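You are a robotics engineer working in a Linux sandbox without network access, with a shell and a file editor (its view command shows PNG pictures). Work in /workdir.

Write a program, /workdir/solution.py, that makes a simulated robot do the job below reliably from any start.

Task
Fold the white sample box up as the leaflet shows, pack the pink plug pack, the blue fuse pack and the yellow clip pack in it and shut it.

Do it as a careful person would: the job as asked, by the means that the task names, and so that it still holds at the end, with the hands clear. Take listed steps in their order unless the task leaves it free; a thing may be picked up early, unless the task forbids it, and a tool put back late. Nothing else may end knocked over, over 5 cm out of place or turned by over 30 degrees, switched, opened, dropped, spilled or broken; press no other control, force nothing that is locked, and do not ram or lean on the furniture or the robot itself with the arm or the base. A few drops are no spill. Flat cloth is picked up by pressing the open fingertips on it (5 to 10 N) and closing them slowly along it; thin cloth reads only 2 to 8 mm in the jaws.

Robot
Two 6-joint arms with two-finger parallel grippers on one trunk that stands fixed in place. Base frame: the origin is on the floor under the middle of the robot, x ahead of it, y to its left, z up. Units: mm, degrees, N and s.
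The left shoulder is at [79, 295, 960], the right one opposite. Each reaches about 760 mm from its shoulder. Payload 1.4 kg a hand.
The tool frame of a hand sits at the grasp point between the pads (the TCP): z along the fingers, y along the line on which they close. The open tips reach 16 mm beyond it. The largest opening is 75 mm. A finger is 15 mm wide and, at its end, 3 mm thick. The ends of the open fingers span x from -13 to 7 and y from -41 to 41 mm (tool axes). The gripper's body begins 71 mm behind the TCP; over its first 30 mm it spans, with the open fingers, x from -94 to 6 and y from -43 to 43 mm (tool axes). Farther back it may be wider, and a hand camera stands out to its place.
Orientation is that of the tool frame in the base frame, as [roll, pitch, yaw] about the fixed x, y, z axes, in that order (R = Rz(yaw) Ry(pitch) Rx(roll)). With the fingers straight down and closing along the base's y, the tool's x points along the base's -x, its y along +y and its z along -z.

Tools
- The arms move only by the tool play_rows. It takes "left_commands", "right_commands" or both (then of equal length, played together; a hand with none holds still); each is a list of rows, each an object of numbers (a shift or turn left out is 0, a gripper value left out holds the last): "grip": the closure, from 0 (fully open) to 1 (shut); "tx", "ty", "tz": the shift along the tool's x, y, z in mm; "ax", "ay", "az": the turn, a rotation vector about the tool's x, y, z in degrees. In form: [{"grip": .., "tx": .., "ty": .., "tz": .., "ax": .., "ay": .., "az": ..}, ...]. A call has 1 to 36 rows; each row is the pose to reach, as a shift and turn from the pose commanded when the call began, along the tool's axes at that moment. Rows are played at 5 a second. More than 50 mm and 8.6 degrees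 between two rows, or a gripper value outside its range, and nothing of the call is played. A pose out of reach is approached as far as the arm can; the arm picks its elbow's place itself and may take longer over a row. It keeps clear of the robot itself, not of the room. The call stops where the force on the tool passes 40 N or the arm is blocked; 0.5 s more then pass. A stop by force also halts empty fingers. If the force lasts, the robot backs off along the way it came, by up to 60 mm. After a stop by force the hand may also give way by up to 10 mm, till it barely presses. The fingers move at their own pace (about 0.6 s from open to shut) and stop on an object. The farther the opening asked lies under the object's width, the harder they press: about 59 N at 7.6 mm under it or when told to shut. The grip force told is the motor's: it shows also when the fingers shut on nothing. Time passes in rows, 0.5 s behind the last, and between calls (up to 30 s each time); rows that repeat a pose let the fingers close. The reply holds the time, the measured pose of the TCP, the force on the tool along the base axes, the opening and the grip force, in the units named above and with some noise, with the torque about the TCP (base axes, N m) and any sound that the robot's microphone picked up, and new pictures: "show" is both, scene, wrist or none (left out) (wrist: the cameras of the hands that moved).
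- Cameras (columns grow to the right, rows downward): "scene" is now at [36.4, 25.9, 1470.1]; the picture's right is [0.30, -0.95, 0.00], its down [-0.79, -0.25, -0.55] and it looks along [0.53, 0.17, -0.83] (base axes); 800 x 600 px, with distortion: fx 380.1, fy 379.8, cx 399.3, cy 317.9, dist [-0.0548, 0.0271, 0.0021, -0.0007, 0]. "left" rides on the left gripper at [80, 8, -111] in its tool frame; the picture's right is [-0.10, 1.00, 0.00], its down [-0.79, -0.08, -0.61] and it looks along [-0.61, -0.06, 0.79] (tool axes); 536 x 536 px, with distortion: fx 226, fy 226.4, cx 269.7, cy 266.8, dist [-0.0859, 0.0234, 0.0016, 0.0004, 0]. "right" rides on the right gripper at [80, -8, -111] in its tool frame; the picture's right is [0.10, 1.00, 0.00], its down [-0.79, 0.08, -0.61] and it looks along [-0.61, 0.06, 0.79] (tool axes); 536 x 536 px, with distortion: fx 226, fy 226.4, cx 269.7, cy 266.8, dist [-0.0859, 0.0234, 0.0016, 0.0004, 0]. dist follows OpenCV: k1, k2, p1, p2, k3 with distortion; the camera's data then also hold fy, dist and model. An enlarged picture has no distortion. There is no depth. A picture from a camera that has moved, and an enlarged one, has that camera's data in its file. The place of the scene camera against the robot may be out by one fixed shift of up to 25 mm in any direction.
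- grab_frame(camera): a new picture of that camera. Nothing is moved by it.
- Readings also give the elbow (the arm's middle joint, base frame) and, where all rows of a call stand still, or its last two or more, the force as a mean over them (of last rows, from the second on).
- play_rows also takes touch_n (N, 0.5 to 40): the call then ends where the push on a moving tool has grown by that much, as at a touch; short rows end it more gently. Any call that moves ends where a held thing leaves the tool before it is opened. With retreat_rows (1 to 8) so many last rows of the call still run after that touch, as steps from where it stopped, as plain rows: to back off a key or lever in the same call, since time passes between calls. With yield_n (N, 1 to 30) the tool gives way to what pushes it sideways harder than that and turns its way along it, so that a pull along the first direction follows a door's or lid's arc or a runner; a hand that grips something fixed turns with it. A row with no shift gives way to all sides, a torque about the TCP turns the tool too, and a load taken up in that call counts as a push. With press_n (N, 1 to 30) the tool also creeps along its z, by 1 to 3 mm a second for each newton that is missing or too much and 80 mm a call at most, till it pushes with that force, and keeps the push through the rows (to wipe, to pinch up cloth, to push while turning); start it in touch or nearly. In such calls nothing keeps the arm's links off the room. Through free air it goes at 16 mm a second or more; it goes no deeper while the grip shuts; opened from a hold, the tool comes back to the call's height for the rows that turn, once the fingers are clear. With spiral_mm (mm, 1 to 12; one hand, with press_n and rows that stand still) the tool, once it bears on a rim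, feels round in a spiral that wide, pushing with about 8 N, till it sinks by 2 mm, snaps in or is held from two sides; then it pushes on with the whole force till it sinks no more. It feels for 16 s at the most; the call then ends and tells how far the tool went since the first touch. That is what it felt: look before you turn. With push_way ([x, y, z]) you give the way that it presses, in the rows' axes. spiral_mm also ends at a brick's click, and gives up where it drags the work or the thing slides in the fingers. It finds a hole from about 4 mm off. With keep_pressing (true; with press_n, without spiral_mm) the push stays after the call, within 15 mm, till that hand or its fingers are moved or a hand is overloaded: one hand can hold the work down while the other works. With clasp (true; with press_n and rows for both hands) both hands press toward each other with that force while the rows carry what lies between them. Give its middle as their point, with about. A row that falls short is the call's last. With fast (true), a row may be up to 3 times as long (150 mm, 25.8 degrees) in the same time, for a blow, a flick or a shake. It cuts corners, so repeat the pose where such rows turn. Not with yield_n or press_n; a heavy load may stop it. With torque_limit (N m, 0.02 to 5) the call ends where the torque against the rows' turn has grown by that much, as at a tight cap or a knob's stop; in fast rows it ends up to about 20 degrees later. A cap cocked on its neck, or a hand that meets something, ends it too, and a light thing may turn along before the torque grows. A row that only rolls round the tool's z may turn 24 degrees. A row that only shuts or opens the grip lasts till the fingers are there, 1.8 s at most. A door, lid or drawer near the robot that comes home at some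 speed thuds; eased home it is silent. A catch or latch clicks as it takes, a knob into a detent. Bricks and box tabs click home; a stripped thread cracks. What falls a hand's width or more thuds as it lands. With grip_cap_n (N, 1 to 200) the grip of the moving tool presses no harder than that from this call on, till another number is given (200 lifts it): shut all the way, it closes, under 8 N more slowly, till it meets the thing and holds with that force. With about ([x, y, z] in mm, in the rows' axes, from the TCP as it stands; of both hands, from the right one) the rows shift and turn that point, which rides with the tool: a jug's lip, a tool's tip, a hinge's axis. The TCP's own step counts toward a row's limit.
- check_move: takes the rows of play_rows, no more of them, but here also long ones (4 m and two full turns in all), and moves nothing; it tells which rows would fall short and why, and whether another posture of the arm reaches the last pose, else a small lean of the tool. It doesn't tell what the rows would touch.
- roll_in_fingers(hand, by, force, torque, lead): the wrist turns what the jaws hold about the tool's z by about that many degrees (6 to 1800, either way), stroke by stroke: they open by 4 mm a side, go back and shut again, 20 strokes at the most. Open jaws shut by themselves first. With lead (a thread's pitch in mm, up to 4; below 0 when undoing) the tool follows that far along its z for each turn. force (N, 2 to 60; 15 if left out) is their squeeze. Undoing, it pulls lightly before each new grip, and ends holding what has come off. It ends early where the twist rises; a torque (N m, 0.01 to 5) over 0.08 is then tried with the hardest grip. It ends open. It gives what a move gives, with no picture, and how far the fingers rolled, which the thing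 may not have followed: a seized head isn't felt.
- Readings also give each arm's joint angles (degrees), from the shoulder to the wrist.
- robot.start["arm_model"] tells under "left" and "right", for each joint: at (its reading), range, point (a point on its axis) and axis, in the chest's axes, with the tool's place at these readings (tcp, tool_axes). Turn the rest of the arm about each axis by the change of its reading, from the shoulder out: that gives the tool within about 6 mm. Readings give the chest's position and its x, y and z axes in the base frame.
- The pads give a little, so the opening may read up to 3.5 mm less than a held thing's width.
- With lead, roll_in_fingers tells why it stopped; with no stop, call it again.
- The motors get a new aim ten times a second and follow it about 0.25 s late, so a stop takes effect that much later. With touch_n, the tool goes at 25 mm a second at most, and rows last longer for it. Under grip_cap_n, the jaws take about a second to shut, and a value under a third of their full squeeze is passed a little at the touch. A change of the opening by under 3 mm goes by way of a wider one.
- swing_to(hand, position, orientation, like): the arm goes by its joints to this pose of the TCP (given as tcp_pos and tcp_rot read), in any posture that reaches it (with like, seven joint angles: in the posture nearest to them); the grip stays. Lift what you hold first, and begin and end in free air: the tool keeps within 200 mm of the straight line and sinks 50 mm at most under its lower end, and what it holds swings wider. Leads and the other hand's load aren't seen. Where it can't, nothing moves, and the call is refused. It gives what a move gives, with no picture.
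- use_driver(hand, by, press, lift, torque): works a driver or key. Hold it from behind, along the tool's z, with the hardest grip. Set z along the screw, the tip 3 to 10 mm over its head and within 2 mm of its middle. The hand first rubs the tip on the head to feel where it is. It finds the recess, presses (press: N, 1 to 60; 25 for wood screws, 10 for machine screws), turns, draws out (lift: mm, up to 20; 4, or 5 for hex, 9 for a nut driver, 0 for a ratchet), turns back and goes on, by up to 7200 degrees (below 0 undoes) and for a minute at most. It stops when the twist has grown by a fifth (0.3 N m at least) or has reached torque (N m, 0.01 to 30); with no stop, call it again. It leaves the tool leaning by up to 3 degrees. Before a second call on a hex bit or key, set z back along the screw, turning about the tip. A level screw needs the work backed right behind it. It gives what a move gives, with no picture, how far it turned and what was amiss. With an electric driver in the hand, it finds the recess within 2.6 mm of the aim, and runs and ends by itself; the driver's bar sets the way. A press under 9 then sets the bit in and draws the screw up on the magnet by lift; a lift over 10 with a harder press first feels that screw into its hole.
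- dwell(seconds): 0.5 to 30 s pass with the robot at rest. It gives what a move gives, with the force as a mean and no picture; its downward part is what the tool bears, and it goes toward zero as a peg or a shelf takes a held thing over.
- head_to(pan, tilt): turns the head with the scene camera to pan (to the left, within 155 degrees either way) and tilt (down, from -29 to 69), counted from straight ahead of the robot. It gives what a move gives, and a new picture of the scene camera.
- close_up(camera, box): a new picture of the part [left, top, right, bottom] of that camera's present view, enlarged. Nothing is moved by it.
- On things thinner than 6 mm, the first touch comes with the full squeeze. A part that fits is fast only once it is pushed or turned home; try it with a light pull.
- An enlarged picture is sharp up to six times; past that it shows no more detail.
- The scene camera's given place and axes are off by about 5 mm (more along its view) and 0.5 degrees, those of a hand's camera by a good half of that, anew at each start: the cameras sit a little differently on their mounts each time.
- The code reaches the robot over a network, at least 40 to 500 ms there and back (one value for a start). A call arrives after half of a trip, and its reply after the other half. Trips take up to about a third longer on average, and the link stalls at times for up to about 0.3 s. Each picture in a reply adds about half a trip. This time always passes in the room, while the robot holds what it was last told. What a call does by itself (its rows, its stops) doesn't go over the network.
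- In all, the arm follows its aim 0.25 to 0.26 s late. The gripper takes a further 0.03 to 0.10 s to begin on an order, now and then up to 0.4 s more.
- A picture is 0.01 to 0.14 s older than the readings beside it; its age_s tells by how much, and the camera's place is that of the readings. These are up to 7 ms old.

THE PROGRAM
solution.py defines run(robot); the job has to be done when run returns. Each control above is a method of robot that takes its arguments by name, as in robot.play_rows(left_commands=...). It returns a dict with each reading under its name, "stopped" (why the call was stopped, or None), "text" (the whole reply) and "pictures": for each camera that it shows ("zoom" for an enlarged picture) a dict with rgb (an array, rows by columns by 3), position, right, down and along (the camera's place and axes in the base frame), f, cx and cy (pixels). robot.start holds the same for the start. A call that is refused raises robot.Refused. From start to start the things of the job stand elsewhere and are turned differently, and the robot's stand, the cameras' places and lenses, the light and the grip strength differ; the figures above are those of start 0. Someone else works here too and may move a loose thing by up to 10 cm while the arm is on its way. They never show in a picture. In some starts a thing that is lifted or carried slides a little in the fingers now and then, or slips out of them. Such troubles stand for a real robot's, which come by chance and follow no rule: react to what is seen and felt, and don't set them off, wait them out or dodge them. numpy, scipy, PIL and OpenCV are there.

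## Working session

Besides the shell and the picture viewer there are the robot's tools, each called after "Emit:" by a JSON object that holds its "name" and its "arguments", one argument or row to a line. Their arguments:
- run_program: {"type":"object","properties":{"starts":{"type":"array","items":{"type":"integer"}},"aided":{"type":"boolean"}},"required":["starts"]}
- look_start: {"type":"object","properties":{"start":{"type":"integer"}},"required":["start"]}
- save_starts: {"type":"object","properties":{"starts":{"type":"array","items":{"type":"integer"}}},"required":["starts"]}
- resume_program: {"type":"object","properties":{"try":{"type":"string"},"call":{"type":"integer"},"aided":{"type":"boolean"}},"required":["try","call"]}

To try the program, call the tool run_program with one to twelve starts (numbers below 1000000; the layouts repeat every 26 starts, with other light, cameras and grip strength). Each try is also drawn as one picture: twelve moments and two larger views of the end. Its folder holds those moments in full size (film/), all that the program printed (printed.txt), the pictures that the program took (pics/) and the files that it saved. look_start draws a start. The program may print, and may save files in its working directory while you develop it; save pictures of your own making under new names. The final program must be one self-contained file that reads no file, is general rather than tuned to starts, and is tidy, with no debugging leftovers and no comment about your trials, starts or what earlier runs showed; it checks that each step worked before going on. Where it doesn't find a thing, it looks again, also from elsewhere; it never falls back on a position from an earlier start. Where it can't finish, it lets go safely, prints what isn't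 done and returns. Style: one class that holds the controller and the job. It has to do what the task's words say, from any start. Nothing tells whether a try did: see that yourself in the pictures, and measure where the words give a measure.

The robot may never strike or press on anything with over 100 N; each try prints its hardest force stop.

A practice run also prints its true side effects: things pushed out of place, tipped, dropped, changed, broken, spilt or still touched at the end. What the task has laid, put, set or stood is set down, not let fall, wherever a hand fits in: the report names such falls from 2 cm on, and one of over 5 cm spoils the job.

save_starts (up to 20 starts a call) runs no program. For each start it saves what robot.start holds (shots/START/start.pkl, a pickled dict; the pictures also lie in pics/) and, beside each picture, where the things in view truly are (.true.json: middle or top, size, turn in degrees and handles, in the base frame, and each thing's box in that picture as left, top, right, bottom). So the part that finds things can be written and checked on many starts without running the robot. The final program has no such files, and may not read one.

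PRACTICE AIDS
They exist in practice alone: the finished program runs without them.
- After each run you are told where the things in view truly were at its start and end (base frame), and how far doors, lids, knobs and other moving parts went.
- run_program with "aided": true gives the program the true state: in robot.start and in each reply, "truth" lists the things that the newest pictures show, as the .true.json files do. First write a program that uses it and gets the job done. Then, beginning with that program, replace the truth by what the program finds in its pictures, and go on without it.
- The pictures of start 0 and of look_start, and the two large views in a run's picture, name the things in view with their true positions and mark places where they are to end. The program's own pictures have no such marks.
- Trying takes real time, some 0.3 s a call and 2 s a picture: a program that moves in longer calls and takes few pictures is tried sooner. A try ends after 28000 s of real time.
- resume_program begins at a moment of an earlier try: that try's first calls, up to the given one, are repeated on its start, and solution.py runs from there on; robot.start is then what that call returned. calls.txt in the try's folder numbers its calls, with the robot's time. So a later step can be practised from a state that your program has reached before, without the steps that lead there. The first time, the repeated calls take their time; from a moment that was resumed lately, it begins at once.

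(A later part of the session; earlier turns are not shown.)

```bash
cd /workdir; wc -l src/*; cat src/50_front.py; cat src/60_packs.py
```

```text
   308 src/00_head.py
   166 src/10_arm.py
   134 src/15_room.py
   287 src/20_see.py
   222 src/25_look.py
    71 src/30_hold.py
    95 src/35_shift.py
   127 src/40_fold.py
    94 src/45_ears.py
   181 src/50_front.py
   228 src/60_packs.py
    99 src/70_lid.py
    42 src/80_job.py
   176 src/90_dev.py
  2230 total
    # ---------------------------------------------------------------- working across a crease

    def straddling(self, way, rows):
        """Poses and aims of a hand that closes across a crease.

        A row holds the place of the inner fingertip (outward, up), the inward roll, the opening, and the push
        (inward, down).
        """
        hand, crease, flip, tilt = way
        out, up, roll, opening, inward, down = np.array([row[:6] for row in rows], float).T
        upright, zero = turn("x", tilt) @ turn("z", 90 * flip) @ DOWN, 0 * roll
        inner = np.c_[zero + np.clip(-40 * upright[2, 0], -6, 7), flip * opening / 2, zero + TIP]
        tools = crease[..., None, :, :] @ placed(np.c_[out, zero, up], turn("y", -roll) @ upright, inner)
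        return tools, self.pushing(hand, tools, np.c_[-inward, zero, -down] @ inv(crease[..., :3, :3]), inner)

    def straddle_room(self, way, rows):
        tools, aims = self.straddling(way, rows)
        return np.minimum(self.reach_room(way[0], tools) - 3, self.reach_room(way[0], aims)).min(-1)

    def straddle_way(self, step, post):
        """A hand, its crease and its way round, with the tilt that suits a step best."""
        (hand, panel, flip), rows = post, STRADDLES[step][0][post]

        def merit(way):
            bulk = self.bulk(hand, self.straddling(way, rows)[0], 30)
            return min(self.straddle_room(way, rows), self.world_gap(bulk).min() + 10, 15) - 0.25 * abs(way[3] - 8 * flip)

        return max(((hand, self.crease_frame(panel), flip, tilt) for tilt in range(-32, 33, 4)), key=merit)

    def follow(self, way, rows, **options):
        """Go through rows under light loads, and make up for what the soft arm falls short by.

        Each row also tells how near the hand has to come, and how many seconds it stays. Returns how far the hand
        is off the last row: outward, along the crease and up.
        """
        hand, extra, hold = way[0], np.zeros(3), inv(self.box) @ self.aim(other(way[0]))
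        for tool, aim, (_, _, _, opening, _, down, near, stay) in zip(*self.straddling(way, rows), rows):
            extra = extra * (near < LOOSELY or down > 0)
            for _ in range(4):
                done = self.move(hand, [pose(extra) @ aim], 12.0, opening, int(5 * stay), **options)
                miss = apply(tool, (0, 0, TIP)) - self.tip(hand)
                if not done:
                    aim = self.eased(hand, aim)
                    hold = self.press_anew(other(hand), hold)
                    continue
                extra = np.clip(extra + np.clip(0.6 * miss, -5, 5) * (1, 1, near < LOOSELY), -16, 16)
                if norm(miss) < near:
                    break
            off = -miss @ way[1][:3, :3]
            if norm(off * (1, 0.5, 1)) > near + 12:
                raise Astray("something was in the %s hand's way" % hand)
        return off

    def eased(self, hand, aim):
        """A hand's aim after a stop: somewhat nearer if the arm was so far from it that it counted as blocked."""
        blocked = hand + " hand): the arm was blocked" in self.reading["stopped"]
        return aim @ from_step(0.15 * blocked * to_step(inv(self.box @ aim) @ self.where(hand)))

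    def press_anew(self, hand, aim):
        """Let the holding hand press again after a stop, and return its aim.

        Card that slides between the fingers stops both arms, and so does a hand that is too far from its aim.
        """
        for _ in range(4):
            if not any(why in self.reading["stopped"] for why in ("left the tool", "was blocked")):
                break
            aim = self.eased(hand, aim)
            if self.move(hand, [aim], 12.0):
                return aim
        raise Astray("the arms were stopped")

    def begin(self, way, rows, go, **options):
        """Go to the first of some rows, and follow the others."""
        go(way[0], self.straddling(way, rows)[0][0], rows[0][3])
        self.follow(way, rows[1:], **options)

    # ---------------------------------------------------------------- the front wall

    def hold_floor(self, way, rows, go):
        """Press the box's floor down with the left hand, clear of some rows of the right one."""
        stroke = 0, "right", *self.straddling(way, rows), [row[3] for row in rows]
        self.hold_for([stroke], [(0, 15), (0, 25), (0, 35)], 16, [{}], go)

    def lift_front(self):
        """Get under the front wall's bent end and raise the wall; it sinks back about halfway."""
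        self.make_room("front")
        way = self.straddle_way("front", AT_FRONT)
        self.hold_floor(way, WEDGE, self.approach)
        self.begin(way, FEEL_TABLE, self.travel)
        level = np.clip(self.tip("right") - apply(self.straddling(way, FEEL_TABLE)[0][-1], (0, 0, TIP)), -2, 6)[2]
        self.follow(way, [(out, up + level, *rest) for out, up, *rest in WEDGE])
        self.angle["front"] = 46

    def push_over(self, way):
        """Turn the standing wall's end over, pushing a little harder whenever it does not give.

        The push keeps nearly square to the lever from the rim's crease; it is the flatter, the more often the fingertip has
        slid down rather than up. On too long a lever, the inner crease would bend instead.
        """
        pivot, force, last = apply(self.straddling(way, [AT_RIM])[0][0], (0, 0, TIP)), 4.0, 0.0
        flatter, shortest = 0.07 + 0.1 * self.rim_slips, 3.5 + max(self.rim_slips, 0)
        for pushes in range(16):
            out, _, up = (self.tip("right") - pivot) @ way[1][:3, :3]
            lean, short = np.arctan2(-out, up), RIM_LEVER - np.hypot(out, up)
            if pushes and (short > (shortest if lean < np.radians(62) else 6.5) or (short < -10 and lean < np.radians(50))):
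                break
            if lean > np.radians(70 if force == RIM_PUSH else 82):
                self.rim_turned = True
                return
            force, last = min(force + 1.5 * (lean < last + 0.2), RIM_PUSH), lean
            slope = np.clip(lean + 0.04 - flatter * np.cos(lean) - 0.06 * max(short, 0), 0.22, np.arccos(2.2 / force))
            self.follow(way, [np.add(AT_RIM, (-RIM_LEVER * np.sin(lean), RIM_LEVER * np.cos(lean), 0, 0,
                                              force * np.cos(slope), force * np.sin(slope), 0, 0))])
        self.rim_slips = np.clip(self.rim_slips + (1 if short > -5 else -1), -3, 3)

    def turn_rim(self, way):
        """Stand the wall up by its end and turn that over; a fingertip that slides off is set anew, higher or lower."""
        for again in range(4):
            rise = 1.5 * self.rim_slips - np.interp(self.bent("rim"), (18, 28), (0, 3))
            stand = [(out, up + rise, *rest) for out, up, *rest in STAND_WALL]
            if again:
                self.follow(way, stand[-2:])
            else:
                self.begin(way, stand, self.travel, grip_cap_n=40)
            self.push_over(way)
            if self.rim_turned:
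                return
        raise Astray("the front wall's end would not turn over")

    def roll_over(self, way):
        """Stand the front wall up and turn its end over the ears; returns the rows that take the end down into the box.

        The ears of sagging sides stand too high for the rim, so the left hand first keeps the sides upright. Upright
        sides pinch the inner wall, so it then goes over to the floor.
        """
        bent = self.bent("rim")
        down = FORK_DOWN if bent > 86 else TUCK
        self.press_ears(["far back ear", "near back ear"], 16)
        if self.rim_turned or bent > 52:
            self.begin(way, FORK, self.travel, grip_cap_n=40)
        else:
            self.turn_rim(way)
        if down is TUCK:
            self.follow(way, KEEP_OVER)
        self.angle.update({"near side": 88, "far side": 88, "near front ear": 90, "far front ear": 90}, front=90, rim=90)
        self.hold_floor(way, down, self.travel)
        return down

    def roll_front(self):
        """Roll the front wall's end over the ears and down into the box, till its tabs click into their slots."""
        self.make_room("front")
        way, caught, clicks = self.straddle_way("front", AT_FRONT), self.front_caught(), self.clicks
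        try:
            if caught:
                self.hold_floor(way, ASTRIDE, self.approach)
                self.begin(way, ASTRIDE, self.travel, grip_cap_n=40)
            else:
                self.follow(way, self.roll_over(way))
            self.follow(way, SQUEEZE)
            self.follow(way, PULL_DOWN, grip_cap_n=13)
            self.follow(way, LEAVE_WALL, grip_cap_n=40)
        except Astray:
            self.move("right", [inv(self.box) @ self.where("right")], opening=CLEAR_OF_WALL, rest=4, grip_cap_n=40)
            raise
        if caught or self.clicks > clicks:
            self.follow(way, PRESS_RIM)
        self.presses_home += caught

    def front_caught(self):
        """Whether the front wall stands, as it does only with its tabs in the slots."""
        return self.angle["front"] > 76 and self.bent("rim") > 80

    def front_locked(self):
        """Whether the wall stands, and its tabs were heard to click or else were pressed home twice more."""
        return self.front_caught() and max(self.clicks, self.presses_home) >= 2

    def fold_front(self):
        self.bend("rim", 80, 1, 11, "front")
        self.repeat(self.lift_front, ["rim", "front"], lambda: self.angle["front"] > 35, 5, "the box's front wall would not rise")
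        self.repeat(self.roll_front, ["rim", "front"], self.front_locked, 10, "the box's front wall would not lock")
        self.angle.update(front=90, rim=90)
    # ---------------------------------------------------------------- the packs

    def patches(self, picture, mixes):
        """The outlines of the patches of a colour in a picture, drawn more and less strictly."""
        strength = (cv2.GaussianBlur(self.balanced(picture), (0, 0), 1.0) @ np.transpose(mixes)).min(2)
        for least in (0.07, 0.11, 0.18, 0.28):
            mask = cv2.morphologyEx((strength > least).astype(np.uint8), cv2.MORPH_CLOSE, np.ones((3, 3)))
            mask = cv2.morphologyEx(mask, cv2.MORPH_OPEN, np.ones((5, 5)))
            labels = cv2.connectedComponents(mask)[1]
            mask *= np.isin(labels, labels[strength > 0.22])
            yield from (cv2.convexHull(o)[:, 0] for o in cv2.findContours(mask, cv2.RETR_EXTERNAL, cv2.CHAIN_APPROX_SIMPLE)[0])

    def fit_pack(self, view, outline, size):
        """By how much a pack of some size misses an outline at best, and its place then.

        The pack's lower part may lie in deep shade, and it may reach on behind a wall of the box.
        """
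        def at_height(pixels, z):
            rays = np.c_[pixels - (picture["cx"], picture["cy"]), np.full(len(pixels), picture["f"])] @ camera[:3, :3].T
            return camera[:3, 3] + rays * (z - camera[2, 3]) / rays[:, 2:]

        picture, camera = view
        ways = turn("z", np.arange(0, 360, 10))[:, :2, 0].T
        middle = at_height((outline.min(0) + outline.max(0))[None] / 2, size[2] / 2)[0]
        height = size[2] / 2 + CARD * (outside(PANELS["floor"][3], apply(inv(self.box), middle)) < 0)
        scale = (middle - camera[:3, 3]) @ camera[:3, 2] / picture["f"]
        if not 600 < cv2.contourArea(outline) * scale * abs(scale) < 5000:
            return np.inf, None
        beyond = at_height(outline[(outline @ ways).argmax(0)] + 3 * ways.T / scale, height + size[2] / 2)
        eye, *beyond = apply(inv(self.box), [camera[:3, 3], *beyond])
        walled = self.shade(eye, beyond, {n: self.panel_pose(n) for n in PANELS}, 1.0) != BACKGROUND
        if walled.mean() > 0.8:
            return np.inf, None

        def misfit(guess):
            x, y, yaw, hidden = guess
            corners = np.maximum(CORNERS * size / 2, (-99, -99, min(abs(hidden), size[2]) - size[2] / 2))
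            pixels = self.project(picture, camera, corners @ turn("z", yaw).T + (x, y, height))
            excess = ((pixels @ ways).max(0) - (outline @ ways).max(0)) * scale
            return np.r_[np.where(walled & (excess > 0), 0.05, 1) * excess, 0.3 * hidden]

        fit = min((least_squares(misfit, [*middle[:2], yaw, 2], max_nfev=25) for yaw in (10, 70, 130)), key=lambda f: f.cost)
        return np.sqrt((fit.fun ** 2).mean()) + walled.mean(), pose([*fit.x[:2], height], turn("z", fit.x[2]))

    def spot_pack(self, view, name, within=np.inf, most_miss=2.4):
        """Find a pack in a view, lying flat or on edge within some way of its last place; False if it isn't there."""
        (length, width, depth), mixes = PACKS[name]
        last, fits = self.packs.get(name, [pose()])[0], []
        for outline in self.patches(view[0], mixes):
            for doubt, size in ((0, (length, width, depth)), (0.7, (length, depth, width))):
                miss, place = self.fit_pack(view, outline, np.array(size))
                doubt += miss < np.inf and 0.02 * max(-place[1, 3] - CROWDED_BEYOND - 15, 0)
                doubt += miss < np.inf and name in self.packs and 0.02 * max(outside(self.ground, place[:3, 3]) - 40, 0)
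                if miss + doubt < most_miss and norm((place - last)[:2, 3]) < within:
                    around = pose(rotation=turn("z", 180 * (place[:3, 0] @ last[:3, 0] < 0)))
                    fits.append((miss + doubt, place @ around, np.array(size)))
        if fits:
            self.packs[name] = min(fits, key=lambda f: f[0])[1:]
        return bool(fits)

    def find_packs(self, names):
        """Look for some packs where they were last or before the box, then all around it, then from elsewhere."""
        around = [(x, y, 0) for x in (-230, 230) for y in (-450, 260)]
        likely = np.vstack([apply(self.packs[n][0], CORNERS * (50, 50, 10)) if n in self.packs else
                            [(x, y, 0) for x in (-200, 200) for y in (-380, -120)] for n in names])
        for most_miss in (2.4, 4.5):
            for points, camera in ((likely, "scene"), (around, "scene"), (likely, "left"), (around, "left")):
                if names:
                    view = self.enlarge(points, camera)
                    names = [n for n in names if not self.spot_pack(view, n, most_miss=most_miss)]
            names = [n for n in names if n not in self.set_down]
        if names:
            raise Stuck("the %s was not found" % names[0])

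    def unstowed(self):
        return [name for name, (place, size) in self.packs.items()
                if outside(STOWAGE, apply(inv(self.box) @ place, CORNERS * size / 2)).max() > 0]

    def grasp_room(self, hand, name, tools, width):
        """How much room a hand has around a pack, at some poses and over them."""
        bulk = self.bulk(hand, tools, width + 12)
        others = (self.pack_gap(bulk[0], PACKS.keys() - {name}) - bulk[1]).min(-1)
        _, y, z = np.moveaxis(apply(self.box, bulk[0]), -1, 0)
        crowd = np.max([y + CROWDED_BEYOND, z - CROWD_HEIGHT, 48 - norm(bulk[0][..., :2] - tools[:, None, :2, 3], axis=-1)], 0)
        return np.min([self.hand_room(hand, tools, width), self.hand_room(hand, pose([0, 0, 55]) @ tools, width),
                       (crowd - bulk[1]).min(-1) + 4, 2 * others + 4, 7 * others + 4,
                       2 * self.card_gap(bulk, self.raised())], 0)

    def plan_carry(self, name, goal):
        """The best way to bring a pack to a goal, either way round: its merit, the pack, hand, grasp, width and goal."""
        start, size = inv(self.box) @ self.packs[name][0], self.packs[name][1]
        spin, lean, tilt = (a.ravel() for a in np.meshgrid((0, 180, 90, 270), range(-24, 43, 6), (0, -7, 7)))
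        rotations, widths = turn("z", spin) @ turn("x", tilt) @ turn("y", -lean) @ DOWN, np.where(spin % 180, size[0], size[1])
        lowest = (rotations[:, 2] @ [(7, -6), (0, 0), (7, 7)]).min(1)
        grasps = placed(np.outer(4 - size[2] / 2 - lowest + 0.4 * abs(tilt), (0, 0, 1)), rotations, (-2, 0, TIP - 7))
        costs = 0.08 * abs(lean) + 0.5 * abs(tilt) + 0.3 * (widths - size[1])
        plans, goals = [], goal @ pose(rotation=turn("z", (0, 180)))
        for hand in HANDS:
            picks = self.grasp_room(hand, name, start @ grasps, size[1])
            picks[spin % 180 > 0] = self.grasp_room(hand, name, start @ grasps[spin % 180 > 0], size[0])
            for k in np.argsort(costs - np.minimum(picks, 14)):
                if not plans or min(picks[k], 14) - costs[k] > plans[-1][0]:
                    merits = np.minimum(self.grasp_room(hand, name, goals @ grasps[k], widths[k]), min(picks[k], 14)) - costs[k]
                    if not plans or merits.max() > plans[-1][0]:
                        plans.append((merits.max(), name, hand, grasps[k], widths[k], goals[merits.argmax()]))
        return plans[-1]

    def berth(self, name, mirror):
        x, y, yaw, _ = BERTHS[name]
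        return pose([x * mirror[0], STOWAGE_MIDDLE + y * mirror[1], CARD + self.packs[name][1][2] / 2], turn("z", yaw))

    def stowing_trouble(self, mirror):
        """How hard it would be to bring the packs to their berths, mirrored so."""
        packs, trouble = dict(self.packs), 0
        for name in PACKS:
            merit, *_, goal = self.plan_carry(name, self.berth(name, mirror))
            self.packs[name], trouble = (self.box @ goal, packs[name][1]), trouble + np.exp(-merit / 6)
        self.packs = packs
        return trouble

    def free_spots(self, name):
        """A few places before the box where a pack could be laid."""
        spots = np.array([(x, y, self.packs[name][1][2] / 2) for y in range(-125, -231, -35) for x in (0, -70, 70, 140)])
        free = (outside(self.ground, apply(self.box, spots)) < -15) & (self.pack_gap(spots, PACKS.keys() - {name}) > 42)
        return [pose(spot, turn("z", yaw)) for spot in spots[free][:7] for yaw in range(0, 180, 30)]

    def plan_stow(self, name, mirror):
        """The way to carry a pack to its berth or, if no hand can, to lay it or one beside it on a free spot."""
        packs, berth = dict(self.packs), self.berth(name, mirror)
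        plans = [self.plan_carry(name, berth)]
        beside = [n for n in self.unstowed() if 0 < norm((packs[n][0] - packs[name][0])[:2, 3]) < 75]
        for moved in [name, *beside] if plans[0][0] < -7 else ():
            for spot in self.free_spots(moved):
                merit, *plan = self.plan_carry(moved, spot)
                self.packs[moved] = self.box @ spot, packs[moved][1]
                plans.append((min(merit, self.plan_carry(name, berth)[0]) - 3, *plan))
                self.packs[moved] = packs[moved]
        return max(plans, key=lambda p: p[0])[1:]

    def take_pack(self, name, hand, grasp, width):
        """Look at a pack from close by, and grip it; a slanted view tells little of how far off the pack is."""
        def tool(back):
            return inv(self.box) @ self.packs[name][0] @ grasp @ pose([0, 0, -back])

        expected, size = self.packs[name]
        self.travel(hand, tool(55), FULL_OPENING, 4)
        view = self.hand_view(hand)
        if not (self.spot_pack(view, name, 20) or self.setbacks) or any(size != self.packs[name][1]):
            raise Astray("the %s is not where it was" % name)
        seen = self.packs[name][0]
        sight = unit((seen - view[1])[:3, 3]) * (1, 1, 0)
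        self.packs[name] = pose(sight * (sight @ (expected - seen)[:3, 3])) @ seen, size
        tips = apply(tool(0), [(0, side * (width / 2 + 9), TIP) for side in (-1, 1)])
        cramped = outside(PANELS["floor"][3], tips).min() < 0 or self.pack_gap(tips, PACKS.keys() - {name}).min() < 8
        self.push(hand, [tool(55), tool(24)], 15.0, min(width + (11 if cramped else 18), FULL_OPENING))
        self.settle(hand, 1.5)
        self.set_down.discard(name)
        self.push(hand, [tool(0)], 8.0)
        self.push(hand, [], opening=0, rest=5, grip_cap_n=25)
        if not -6 < self.reading[hand + "_gripper_width"] - width < 4:
            raise Astray("the %s was missed" % name)

    @staticmethod
    def lifted(places):
        """Places of a pack as it is carried: low over the table, and just over the box's walls."""
        heights = np.interp(outside(PANELS["floor"][3], places[..., :3, 3]), (55, 85), (56, 28))
        return pose(np.multiply.outer(heights, (0, 0, 1))) @ places

    def convey(self, hand, grasp, start, goal):
        """Carry a pack from one place to above another, turning it the way that the wrist allows."""
        shares, yaw = np.linspace(0, 1, 13), to_step(inv(start) @ goal)[5]
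        middles = start[:3, 3] + np.outer(shares, (goal - start)[:3, 3])
        ways = [self.lifted(pose(middles, turn("z", shares * a) @ start[:3, :3])) @ grasp
                for a in (yaw, yaw - np.copysign(360, yaw))]
        self.push(hand, max(ways, key=lambda w: self.reach_room(hand, w).min()), 20.0)

    def put_down(self, hand, grasp, width, goal):
        """Lower a pack till it bears, and let go of it."""
        for place in (self.lifted(goal), pose([0, 0, 24]) @ goal):
            self.push(hand, [place @ grasp], 12.0)
            self.settle(hand, 2)
        self.push(hand, [pose([0, 0, -4]) @ goal @ grasp], 7.0)
        if self.reading[hand + "_gripper_width"] < width - 8:
            raise Astray("a pack has slipped out of the hand")
        tool = inv(self.box) @ self.where(hand)
        self.push(hand, [tool], rest=1)
        self.push(hand, [tool] * 4 + [pose([0, 0, 55]) @ tool], 14.0, min(width + 7, FULL_OPENING))

    def carry(self, name, hand, grasp, width, goal):
        """Bring a pack to a goal; if the box isn't where it was by then, bring it back.

        A pack hangs the lower, the higher the fingers came to rest on it.
        """
        self.take_pack(name, hand, grasp, width)
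        start = inv(self.box) @ self.packs[name][0]
        grasp = pose([0, 0, max(self.tip(hand)[2] - apply(start @ grasp, (0, 0, TIP))[2], 0)]) @ grasp
        try:
            self.convey(hand, grasp, start, goal)
            if not self.setbacks and self.fit_box(self.hand_view(hand), 6, spans=(4, 3, 2, 1.5))[1] < 0.35:
                self.convey(hand, grasp, goal, start)
                goal = start
            self.put_down(hand, grasp, width, goal)
        except (Astray, self.robot.Refused):
            if self.reading[hand + "_gripper_width"] > self.opening[hand] + 8:
                self.move(hand, [pose([0, 0, 4 - self.tip(hand)[2]]) @ inv(self.box) @ self.where(hand)], 8.0)
            raise
        self.packs[name] = self.box @ goal, self.packs[name][1]
        self.set_down.add(name)

    def stow(self, name, mirror):
        def done():
            self.make_room("lid")
            self.find_packs([n for n in PACKS if n == name or n in self.unstowed()])
            off = abs(inv(self.box) @ self.packs[name][0] - self.berth(name, mirror))[:2, 3] - self.setbacks
            return name in self.set_down and name not in self.unstowed() and all(off < BERTHS[name][3])

        self.repeat(lambda: self.carry(*self.plan_stow(name, mirror)), [], done, 8, None)
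        if name in self.unstowed():
            raise Stuck("the %s could not be packed" % name)

    def pack_box(self):
        """Stow the packs in turn, and then see that none has been pushed aside by a later one."""
        self.make_room("lid")
        self.find_packs(list(PACKS))
        mirror = min(product((1, -1), repeat=2), key=self.stowing_trouble)
        for name in [*PACKS, *PACKS]:
            self.stow(name, mirror)
```

```bash
cd /workdir; cat src/40_fold.py; cat src/80_job.py; cat src/25_look.py
```

```text
    # ---------------------------------------------------------------- folding a panel with one hand

    @staticmethod
    def crease_frame(panel, along=0.0):
        """A frame on the table under a panel's crease, with x toward its free edge."""
        _, point, axis, _ = PANELS[panel]
        return pose([*point, 0], turn("z", np.degrees(np.arctan2(axis[0], -axis[1])))) @ pose([0, along, 0])

    def pinch_poses(self, way, inset, rows, most=MOST_GIVE):
        """Poses and aims of a hand whose inner fingertip stands on the card, inset from a crease.

        A row holds the inward roll, the opening, the tip's height over the card, the push down, the pull inward
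        and the share of the push that the outer fingertip bears.
        """
        hand, crease, flip, tilt = way
        roll, opening, height, down, inward, share = np.array(rows, float).T
        upright, zero = turn("x", tilt) @ turn("z", 90 * flip) @ DOWN, 0 * roll
        inner = np.c_[zero + np.clip(-40 * upright[2, 0], -6, 7), flip * opening / 2, zero + TIP]
        lift = CARD + height + 2 * np.sin(np.radians(np.maximum(roll, 0)))
        tools = crease[..., None, :, :] @ placed(np.c_[zero - inset, zero, lift], turn("y", -roll) @ upright, inner)
        forces = np.c_[-inward, zero, -down] @ inv(crease[..., :3, :3])
        return tools, self.pushing(hand, tools, forces, inner - np.outer(share * flip * opening, [0, 1, 0]), most)

    def pinch_room(self, way, inset, rows):
        """The poses of a pinch, and how much room the arm has at each."""
        tools, aims = self.pinch_poses(way, inset, rows, PASSING_GIVE)
        tips = self.ground_room(moved_by(way[1], [(-inset, 0, 0), (FULL_OPENING - inset + 2, 0, 1)])).min(-1, keepdims=True)
        return tools, np.minimum(np.minimum(self.reach_room(way[0], tools) - 3, self.reach_room(way[0], aims)), tips)

    def pinch_strength(self, way, inset):
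        """The share of a pinch's usual forces that the soft arm can bring up."""
        tools, aims = self.pinch_poses(way, inset, [(0, FULL_OPENING, 0, PINCH_PUSH, PINCH_PULL, 0)], np.inf)
        return min(1.0, 0.85 * PASSING_GIVE / norm((aims - tools)[0, :3, 3]))

    @staticmethod
    def pinched_angle(width, inset, roll, opening):
        """How far a panel is bent when the outer finger bears on it."""
        beyond = opening - inset * np.cos(np.radians(roll)) - CARD / 2
        if beyond > 0:
            return roll + np.degrees(np.arccos(min(beyond / width, 1)))
        return roll + 90 + np.degrees(np.arctan2(-beyond, inset * np.sin(np.radians(roll)) + CARD))

    def plan_pinch(self, panel, inset, openings):
        """How far a pinch can roll, and the hand, place, way round and tilt that suit it best."""
        rolls, ears_count = np.arange(-2, 31, 4), panel != "rim" and self.angle["far back ear"] > 45
        others = [n for n in self.raised() if (ears_count if n.endswith(" ear") else not self.rides_on(n, [panel]))]
        rows = [(r, openings[int(r > 10)], 0, PINCH_PUSH, PINCH_PULL, 0) for r in rolls]
        best = (-np.inf, 0, None)
        choices = list(product(TILTS, HANDS, enumerate(PINCHES[panel][1]), (1, -1)))
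        for (tilt, hand, (rank, along), flip), whim in zip(choices, self.whims(len(choices))):
            way = hand, self.crease_frame(panel, along), flip, tilt
            heading = (inv(self.box @ way[1]) @ self.where(hand))[1, 0]
            bonus = whim + 3 * (hand == "left") - flip * heading - 0.7 * rank - 0.25 * abs(tilt - 22 * flip * (panel == "rim"))
            if 35 + bonus <= best[0]:
                continue
            tools, room = self.pinch_room(way, inset, rows)
            if room[0] > 0:
                bulk = self.bulk(hand, tools, openings[1])
                room = np.min([room, self.world_gap(bulk) - 3] + [self.card_gap(bulk, [n]) - 3 for n in others], 0)
            top = rolls[np.cumprod(room > 0) > 0].max(initial=-99)
            score = min(top, 30) + min(room[0], 20) / 4 + bonus + 20 * (self.pinch_strength(way, inset) - 1)
            if score > best[0]:
                best = (score, top, way)
        return best[1:]

    def pinch(self, panel, goal, seconds, vigour):
        """Stand one fingertip beside a crease, take the panel's edge with the other, and roll and close the hand.

        The edge slides up the pad, and lets the jaws close, only once the panel stands steeply between them.
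        """
        width, bent = PINCHES[panel][0], max(self.bent(panel), 0)
        rise = np.sin(np.radians(bent))
        edge = width * np.cos(np.radians(bent)) + CARD / 2 * rise
        inset = min(FULL_OPENING - 5 - edge, width + 6)
        span, wide, push = inset + edge, FULL_OPENING, vigour * np.interp(bent, (20, 50), (PINCH_PUSH, 17))
        top, way = self.plan_pinch(panel, inset, (span, span - 10 - 40 * rise))
        if top < 14:
            raise Astray("the box's %s is out of reach" % panel)

        def aims_for(rows, most=MOST_GIVE):
            return list(self.pinch_poses(way, inset, rows, most)[1])

        steep = np.degrees(np.arcsin(min(rise + inset / width * np.sin(np.radians(top)), 1)))
        jammed = inset * np.cos(np.radians(top)) + width * np.cos(np.radians(steep))
        shut = max((w for w in range(4, 66) if self.pinched_angle(width, inset, top, w) >= goal), default=4)
        hand, shut = way[0], max(shut, (jammed - 9) * (steep < 32))
        likely = np.interp(steep, (35, 62), (max(jammed, shut), shut))
        heights = (12 + width * rise, 4, 0, -4, -9)
        above, *landing = self.pinch_poses(way, inset - 4.5, [(-2.3, wide, z, 0, 0, 0) for z in heights])[0]
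        self.approach(hand, above, wide)
        self.push(hand, landing + aims_for([(-2.3, wide, 0, 0.8 * push, 2, 0.35)]), 12.0)

        rolls, pull = np.linspace(3, top, 2 + int(top / 8)), vigour * PINCH_PULL * np.interp(bent, (15, 30), (1, 0.6))
        rows = [(-2.3, span, 0, push, pull * t, 0.45 - 0.3 * t) for t in (0.4, 0.6, 0.7, 0.8, 0.9, 1)]
        rows += [(r, max(span - r * (0.3 + 0.8 * rise), likely), 0, push, np.interp(r, (10, 25), (pull, 4)), -0.1) for r in rolls]
        aims = aims_for(rows, np.r_[[MOST_GIVE] * 5, np.interp([0, *rolls], (10, 25), (PASSING_GIVE, 125))][:, None])
        aims += aims_for([(top, max(likely, shut + 8), 0, push, 2, 0)] * 6)
        grip = PINCH_GRIP * min(vigour, self.pinch_strength(way, inset))
        release = aims_for([(top, (likely + wide) / 2, 0, 16, 0, 0)] + [(top, wide, 0, down, 0, 0) for down in (14, 12, 8, 0)])
        if steep > 66:
            self.push(hand, aims + aims_for([(top, shut, 0, 14, 2, 0)], 70), 40.0, shut, grip_cap_n=grip)
            self.wait(seconds)
            self.push(hand, release, 40.0, wide)
        else:
            aims += aims[-1:] * (MOST_ROWS - len(self.rows_for(hand, aims + release, 40.0, 0)[0]))
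            self.push(hand, aims + release, 40.0, [shut] * len(aims) + [wide] * len(release), grip_cap_n=grip)
        self.push(hand, aims_for([(top - 8, wide, 15, 0, 0, 0), (0, wide, 65, 0, 0, 0)]))

    def bent(self, panel):
        """How far a panel is bent; the narrow rim counts with both its creases."""
        return self.angle[panel] * (1 + (panel == "rim"))

    def bend(self, panel, goal, seconds, enough, *later):
        """Bend a panel toward one angle, for some seconds, till it springs back no farther than to another.

        When it falls just short a little less will do, and from the second time on it is bent farther. After each stop
        by force the hand pushes less.
        """
        def act():
            close.append(self.bent(panel) > 0.9 * enough)
            self.make_room(panel, *later)
            self.pinch(panel, goal + 4 * sum(close[:-1]), seconds, max(0.9 ** (self.stops - stops), 0.7))

        close, stops = [], self.stops
        self.repeat(act, [panel], lambda: self.bent(panel) >= enough * 0.98 ** sum(close), 16,
                    "the box's %s would not fold up" % panel)

    # ---------------------------------------------------------------- the job

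    def get_ready(self):
        for hand in HANDS:
            self.swing(hand, PARKED[hand])
        self.find_blank()
        self.find_leaflet()
        self.find_packs(list(PACKS))
        self.survey_table()
        for hand in HANDS:
            self.repeat(lambda: self.calibrate(hand), [], lambda: self.calibrated(hand), 3,
                        "the %s hand's camera did not see the box" % hand)

    def fold_sides(self):
        self.bend("near side", 144, 12, 74)
        self.bend("far side", 144, 12, 74, "far front ear", "front")

    def fold_ears(self):
        for ear in EAR_SWEEPS:
            self.fold_ear(ear, "far front ear", "front")
        for side in ("far side", "near side"):
            self.right_side(side)

    def fold_lid_edges(self):
        self.bend("near wing", 166, 8, 91, "flap", "far wing", "lid")
        self.bend("far wing", 166, 8, 91, "flap", "lid")
        self.bend("flap", 104, 2, 50, "lid")

    def run(self):
        steps = [("finding the box and the packs", self.get_ready), ("folding the sides up", self.fold_sides),
                 ("folding the ears in", self.fold_ears), ("locking the front wall", self.fold_front),
                 ("folding the lid's wings and flap", self.fold_lid_edges), ("packing", self.pack_box),
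                 ("shutting the box", self.shut_box)]
        while steps:
            try:
                steps[0][1]()
            except (Stuck, self.robot.Refused) as why:
                self.clear_hands()
                print("Stopped: %s. Not done: %s." % (why, ", ".join(name for name, _ in steps)))
                return
            steps.pop(0)
        print("The box is folded, packed and shut.")
    # ---------------------------------------------------------------- seeing the box as it is folded

    @staticmethod
    @cache
    def slab(name):
        """The planes that bound a panel, and which of them are white: all but the cut edges."""
        planes = np.insert(borders(PANELS[name][3]), 2, 0, 1)
        creases = [(*p[1], 0, 1) for n, p in PANELS.items() if name in (n, p[0])]
        white = abs(planes @ np.transpose(creases)).min(1) < 0.1
        return np.vstack([planes, (0, 0, 1, -CARD), (0, 0, -1, 0)]), np.r_[white, True, True]

    def shade(self, eye, points, frames, reach=np.inf):
        """What the rays from an eye through some points meet first: cut edge, background, steep or level face.

        With a reach of 1 the rays end at the points.
        """
        rays, nearest, shades = points - eye, np.full(len(points), reach), np.full(len(points), BACKGROUND)
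        for name, frame in frames.items():
            planes, white = self.slab(name)
            planes = planes @ inv(frame)
            rate = planes[:, :3] @ rays.T + 1e-9
            far = -(planes @ [*eye, 1])[:, None] / rate
            enter = np.where(rate < 0, far, -np.inf)
            hit = enter.max(0) < np.minimum(np.where(rate > 0, far, np.inf).min(0), nearest)
            kinds = np.where(white, np.where(planes[:, 2] > 0.75, LEVEL, STEEP), CUT)
            nearest[hit], shades[hit] = enter.max(0)[hit], kinds[enter[:, hit].argmax(0)]
        return shades

    def box_edges(self, view, span, angles=None, names=PANELS):
        """Pairs of points some pixels to the light and to the dark side of the edges in view, and which surely show."""
        picture, camera = view
        eye, pairs = apply(inv(self.box), camera[:3, 3]), []
        frames = {n: self.panel_pose(n, angles) for n in PANELS}
        for name, height in product(names, (0, CARD)):
            points, normals = self.rim_points(tuple(PANELS[name][3]), 2.5 + span / 2)
            points, along = apply(frames[name], points + [0, 0, height]), np.cross([0, 0, 1], normals) @ frames[name][:3, :3].T
            across = unit(np.cross(along, points - eye)) * norm(points - eye, axis=1)[:, None] * span / picture["f"]
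            pairs.append(np.stack([points + across, points - across], 1))
        pairs = np.vstack(pairs)
        pixels = self.project(picture, camera, apply(self.box, pairs[:, 0]))
        seen = ((pixels > 0) & (pixels < picture["rgb"].shape[1::-1])).all(1) & ~self.behind_own_hand(picture, pixels)
        pairs = pairs[seen]
        close = 0.52 * pairs + 0.48 * pairs[:, ::-1]
        shades = self.shade(eye, np.reshape([pairs, close], (-1, 3)), frames).reshape(2, -1, 2)
        pairs, (light, dark) = np.vstack([pairs, pairs[:, ::-1]]), np.hstack([shades, shades[..., ::-1]]).T
        edge = (light.min(1) >= STEEP) & (dark.max(1) <= BACKGROUND)
        return pairs[edge], (light - dark).min(1)[edge] > 1, light.min(1)[edge] == STEEP

    @staticmethod
    def balanced(picture):
        """A picture's colours, with the white card at 1."""
        rgb = np.asarray(picture["rgb"], np.float32)
        light, lightest = (rgb[rgb.min(2) >= level] for level in np.percentile(rgb.min(2), (80, 94)))
        return rgb / np.median(light / light.mean(1, keepdims=True), 0) / lightest.mean()

    def agreement(self, view, span, pairs, shaded=False):
        """From -1 to 1, how clearly a picture is light at the first and dark at the second point of each pair.

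        Where the card may lie in shade, a change of tint will do as well.
        """
        picture, camera = view
        if span not in picture:
            colours = self.balanced(picture)
            grey = np.maximum(1.8 * colours.min(2) - 0.8 * colours.max(2), 0)
            grey, red, blue = (cv2.GaussianBlur(c, (0, 0), 0.2 + span / 3) for c in (grey, colours[..., 0], colours[..., 2]))
            picture[span] = np.log(grey + 0.3) / 0.4, np.log((red + 0.1) / (blue + 0.1)) / 0.25
        pixels = self.project(picture, inv(self.box) @ camera, pairs)
        lighter = self.sample(picture[span][0], pixels) @ [1, -1]
        if np.any(shaded):
            lighter = np.where(shaded, np.maximum(lighter, abs(self.sample(picture[span][1], pixels) @ [1, -1])), lighter)
        return np.tanh(lighter)

    def fit_box(self, view, reach, angles=None, names=PANELS, spans=(8, 4, 2, 1.5, 1.5)):
        """The shift of the box on the table, within some reach, that suits a picture best, and how well it suits.

        The search goes from coarse to fine, and follows the best few shifts up.
        """
        best, step = np.zeros((1, 3)), min(reach, 6.0)
        for span in spans:
            pairs, sure, steep = (a[::1 + int(reach / 40)] for a in self.box_edges(view, span, angles, names))
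            pairs, sure, steep = (a[sure | (span > 3)] for a in (pairs, sure, steep))
            places = step * np.arange(-int(reach / step), int(reach / step) + 1)
            tries = (best[:, None] + list(product(places, places, places[abs(places) < 100]))).reshape(-1, 3)
            shifts, weights = pose(tries * [1, 1, 0], turn("z", 0.4 * tries[:, 2])), np.where(sure, 1, 0.5)
            scores = np.hstack([self.agreement(view, span, moved_by(some[:, None], pairs), steep & ~sure) @ weights
                                for some in np.array_split(shifts, 1 + len(shifts) // 500)]) / max(weights.sum(), 20)
            order = np.argsort(0.015 * np.log1p(norm(tries, axis=1)) - scores)
            best, reach, step = tries[order[:int(span ** 1.5)]], step, step / 2.2
        return shifts[order[0]], scores[order[0]]

    def evidence(self, views, span, angles=None, names=PANELS):
        """How much some pictures speak for each point on the edges of some panels, and how much of an edge it stands for."""
        parts = []
        for view in views:
            pairs, sure, steep = self.box_edges(view, span, angles, names)
            pixels, seen = self.project(*view, apply(self.box, pairs)), self.agreement(view, span, pairs, steep) - 0.3
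            marks = np.c_[pixels.mean(1), 8 * unit(pixels[:, 0] - pixels[:, 1])]
            crowd = np.maximum(1 - cdist(marks, marks) / 10, 0).sum(1)
            parts.append([np.where(seen > 0, seen, np.maximum(seen, -0.4) * np.where(sure, 2.2, 0.5)), 1 / crowd])
        return np.hstack(parts)

    def fit_angles(self, views, span, choices):
        """Set some panels to those of some angles that suit some pictures best."""
        def merit(angles):
            return np.dot(*self.evidence(views, span, angles)) - 0.02 * sum(abs(a - self.angle[n]) for n, a in angles.items())

        possible = [np.unique(np.minimum(angles, MOST_BEND.get(name, 180))) for name, angles in choices.items()]
        self.angle.update(max((dict(zip(choices, angles)) for angles in product(*possible)), key=merit))

    @staticmethod
    def rides_on(name, panels):
        return name is not None and (name in panels or BoxJob.rides_on(PANELS[name][0], panels))

    def spot_box(self, camera, names, reach=24):
        """How well the box is seen within some reach of its place, how far it seems shifted, and that enlarged view.

        The named panels stand as they stood; the view has room for the others to have swung open.
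        """
        flat = {n: 0 for n in PANELS if n not in names}
        points = np.vstack([self.box_points(a) for a in ({}, flat, {n: 90 * (PANELS[n][0] in names) for n in flat})])
        view = self.enlarge(np.vstack([apply(self.box, points) + c * (reach, reach, 0) for c in CORNERS]), camera)
        fits = [self.fit_box(view, reach, None, names)]
        if flat and fits[0][1] < 0.66:
            fits += [self.fit_box(view, reach), self.fit_box(view, reach, flat, names)]
        shift, score = max(fits, key=lambda fit: fit[1])
        return score, shift, view

    def find_box(self, names):
        """Find the box by some of its panels: at its place, else around it, else from elsewhere; a close view of it.

        A faint match will do if the wide search comes to the same place.
        """
        def spot_at(place):
            self.box = place
            score, shift, view = self.spot_box(camera, names)
            return score, place @ shift, view

        last = self.box
        for camera, enough in (("scene", 0.36), ("left", 0.5), ("scene", 0.2)):
            finds = [spot_at(last)]
            if finds[0][0] < 0.66:
                elsewhere = last @ self.spot_box(camera, names, 132)[1]
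                if apart(finds[0][1], elsewhere) > 8:
                    finds.append(spot_at(elsewhere))
            best, self.box, close_view = max(finds, key=lambda find: find[0])
            if best > enough - 0.14 * (len(finds) == 1):
                return close_view
        self.box = last
        raise Stuck("the box was lost from sight")

    def read_angles(self, views, panel, *carrier):
        """See how far a panel is folded, and maybe one that it rides on: first one by one, and if in doubt together."""
        def refine(name, reach):
            angles = np.arange(-6, 127, 3) if reach is None else self.angle[name] + np.r_[-reach:reach + 1:3]
            self.fit_angles(views, 2.5, {name: angles})
            self.fit_angles(views, 1.5, {name: self.angle[name] + np.linspace(-3, 3, 9)})

        for name, reach in [(n, 21) for n in carrier] + [(panel, None)] + [(n, 6) for c in carrier for n in (c, panel)]:
            refine(name, reach)
        if carrier and self.clearness(views, [panel, *carrier]) < 0.25:
            self.fit_angles(views, 3, {n: np.arange(0, 105, 4) for n in (panel, *carrier)})
            for name in (*carrier, panel):
                refine(name, 3)

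    def clearness(self, views, panels):
        """How clearly some pictures show the edges of some panels, and of those that ride on them."""
        names = [n for n in PANELS if self.rides_on(n, panels)]
        seen, lengths = self.evidence(views, 2.5, names=names)
        return seen @ lengths / (lengths.sum() + 3)

    def look(self, *panels):
        """Park the hands, and see where the box is and, from two sides, how far some of its panels are folded.

        The other raised panels may have crept a little, so they are read anew as well.
        """
        self.clear_hands()
        steady = [n for n in PANELS if not self.rides_on(n, panels)]
        views = [self.find_box(steady)]
        if panels:
            score, shift, (picture, camera) = self.spot_box("left", steady)
            views += [(picture, self.box @ inv(self.box @ shift) @ camera)] * int(score > 0.5)
            self.read_angles(views, *panels)
            self.clear = self.clearness(views, panels)
            for name in steady:
                if self.angle[name] > 30:
                    self.fit_angles(views, 2, {name: self.angle[name] + np.r_[-20 if "side" in name else -8:9:2]})

    def approach(self, hand, goal, opening):
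        """Travel to a pose at the box, and make sure that nobody has moved the box meanwhile."""
        self.travel(hand, goal, opening)
        shift, score = self.fit_box(self.hand_view(hand), 3, spans=(3, 2, 1.5))
        if score < 0.5 or apart(goal, shift @ goal) > 6:
            before = self.box
            self.look()
            if apart(before, self.box) > 3:
                raise Astray("the box has moved")
            self.travel(hand, goal, opening)

    def attempt(self, act, panels):
        """Act as far as it goes, and look at some panels."""
        try:
            act()
        except (Astray, self.robot.Refused) as why:
            print("Broke an attempt off:", why)
        self.look(*panels)

    def repeat(self, act, panels, done, tries, failure):
        """Make attempts till a step is done."""
        setbacks = 0
        for _ in range(tries):
            if done():
                return
            self.setbacks, before = setbacks, dict(self.angle)
            self.attempt(act, panels)
            setbacks += not panels or self.angle[panels[0]] < before[panels[0]] + 6
        if failure and not done():
            raise Stuck(failure)

    def whims(self, count):
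        """Numbers to add to the merits of some plans, so that another plan is chosen after a setback."""
        return np.random.default_rng(self.setbacks).uniform(0, min(5 * self.setbacks, 25), count)
```

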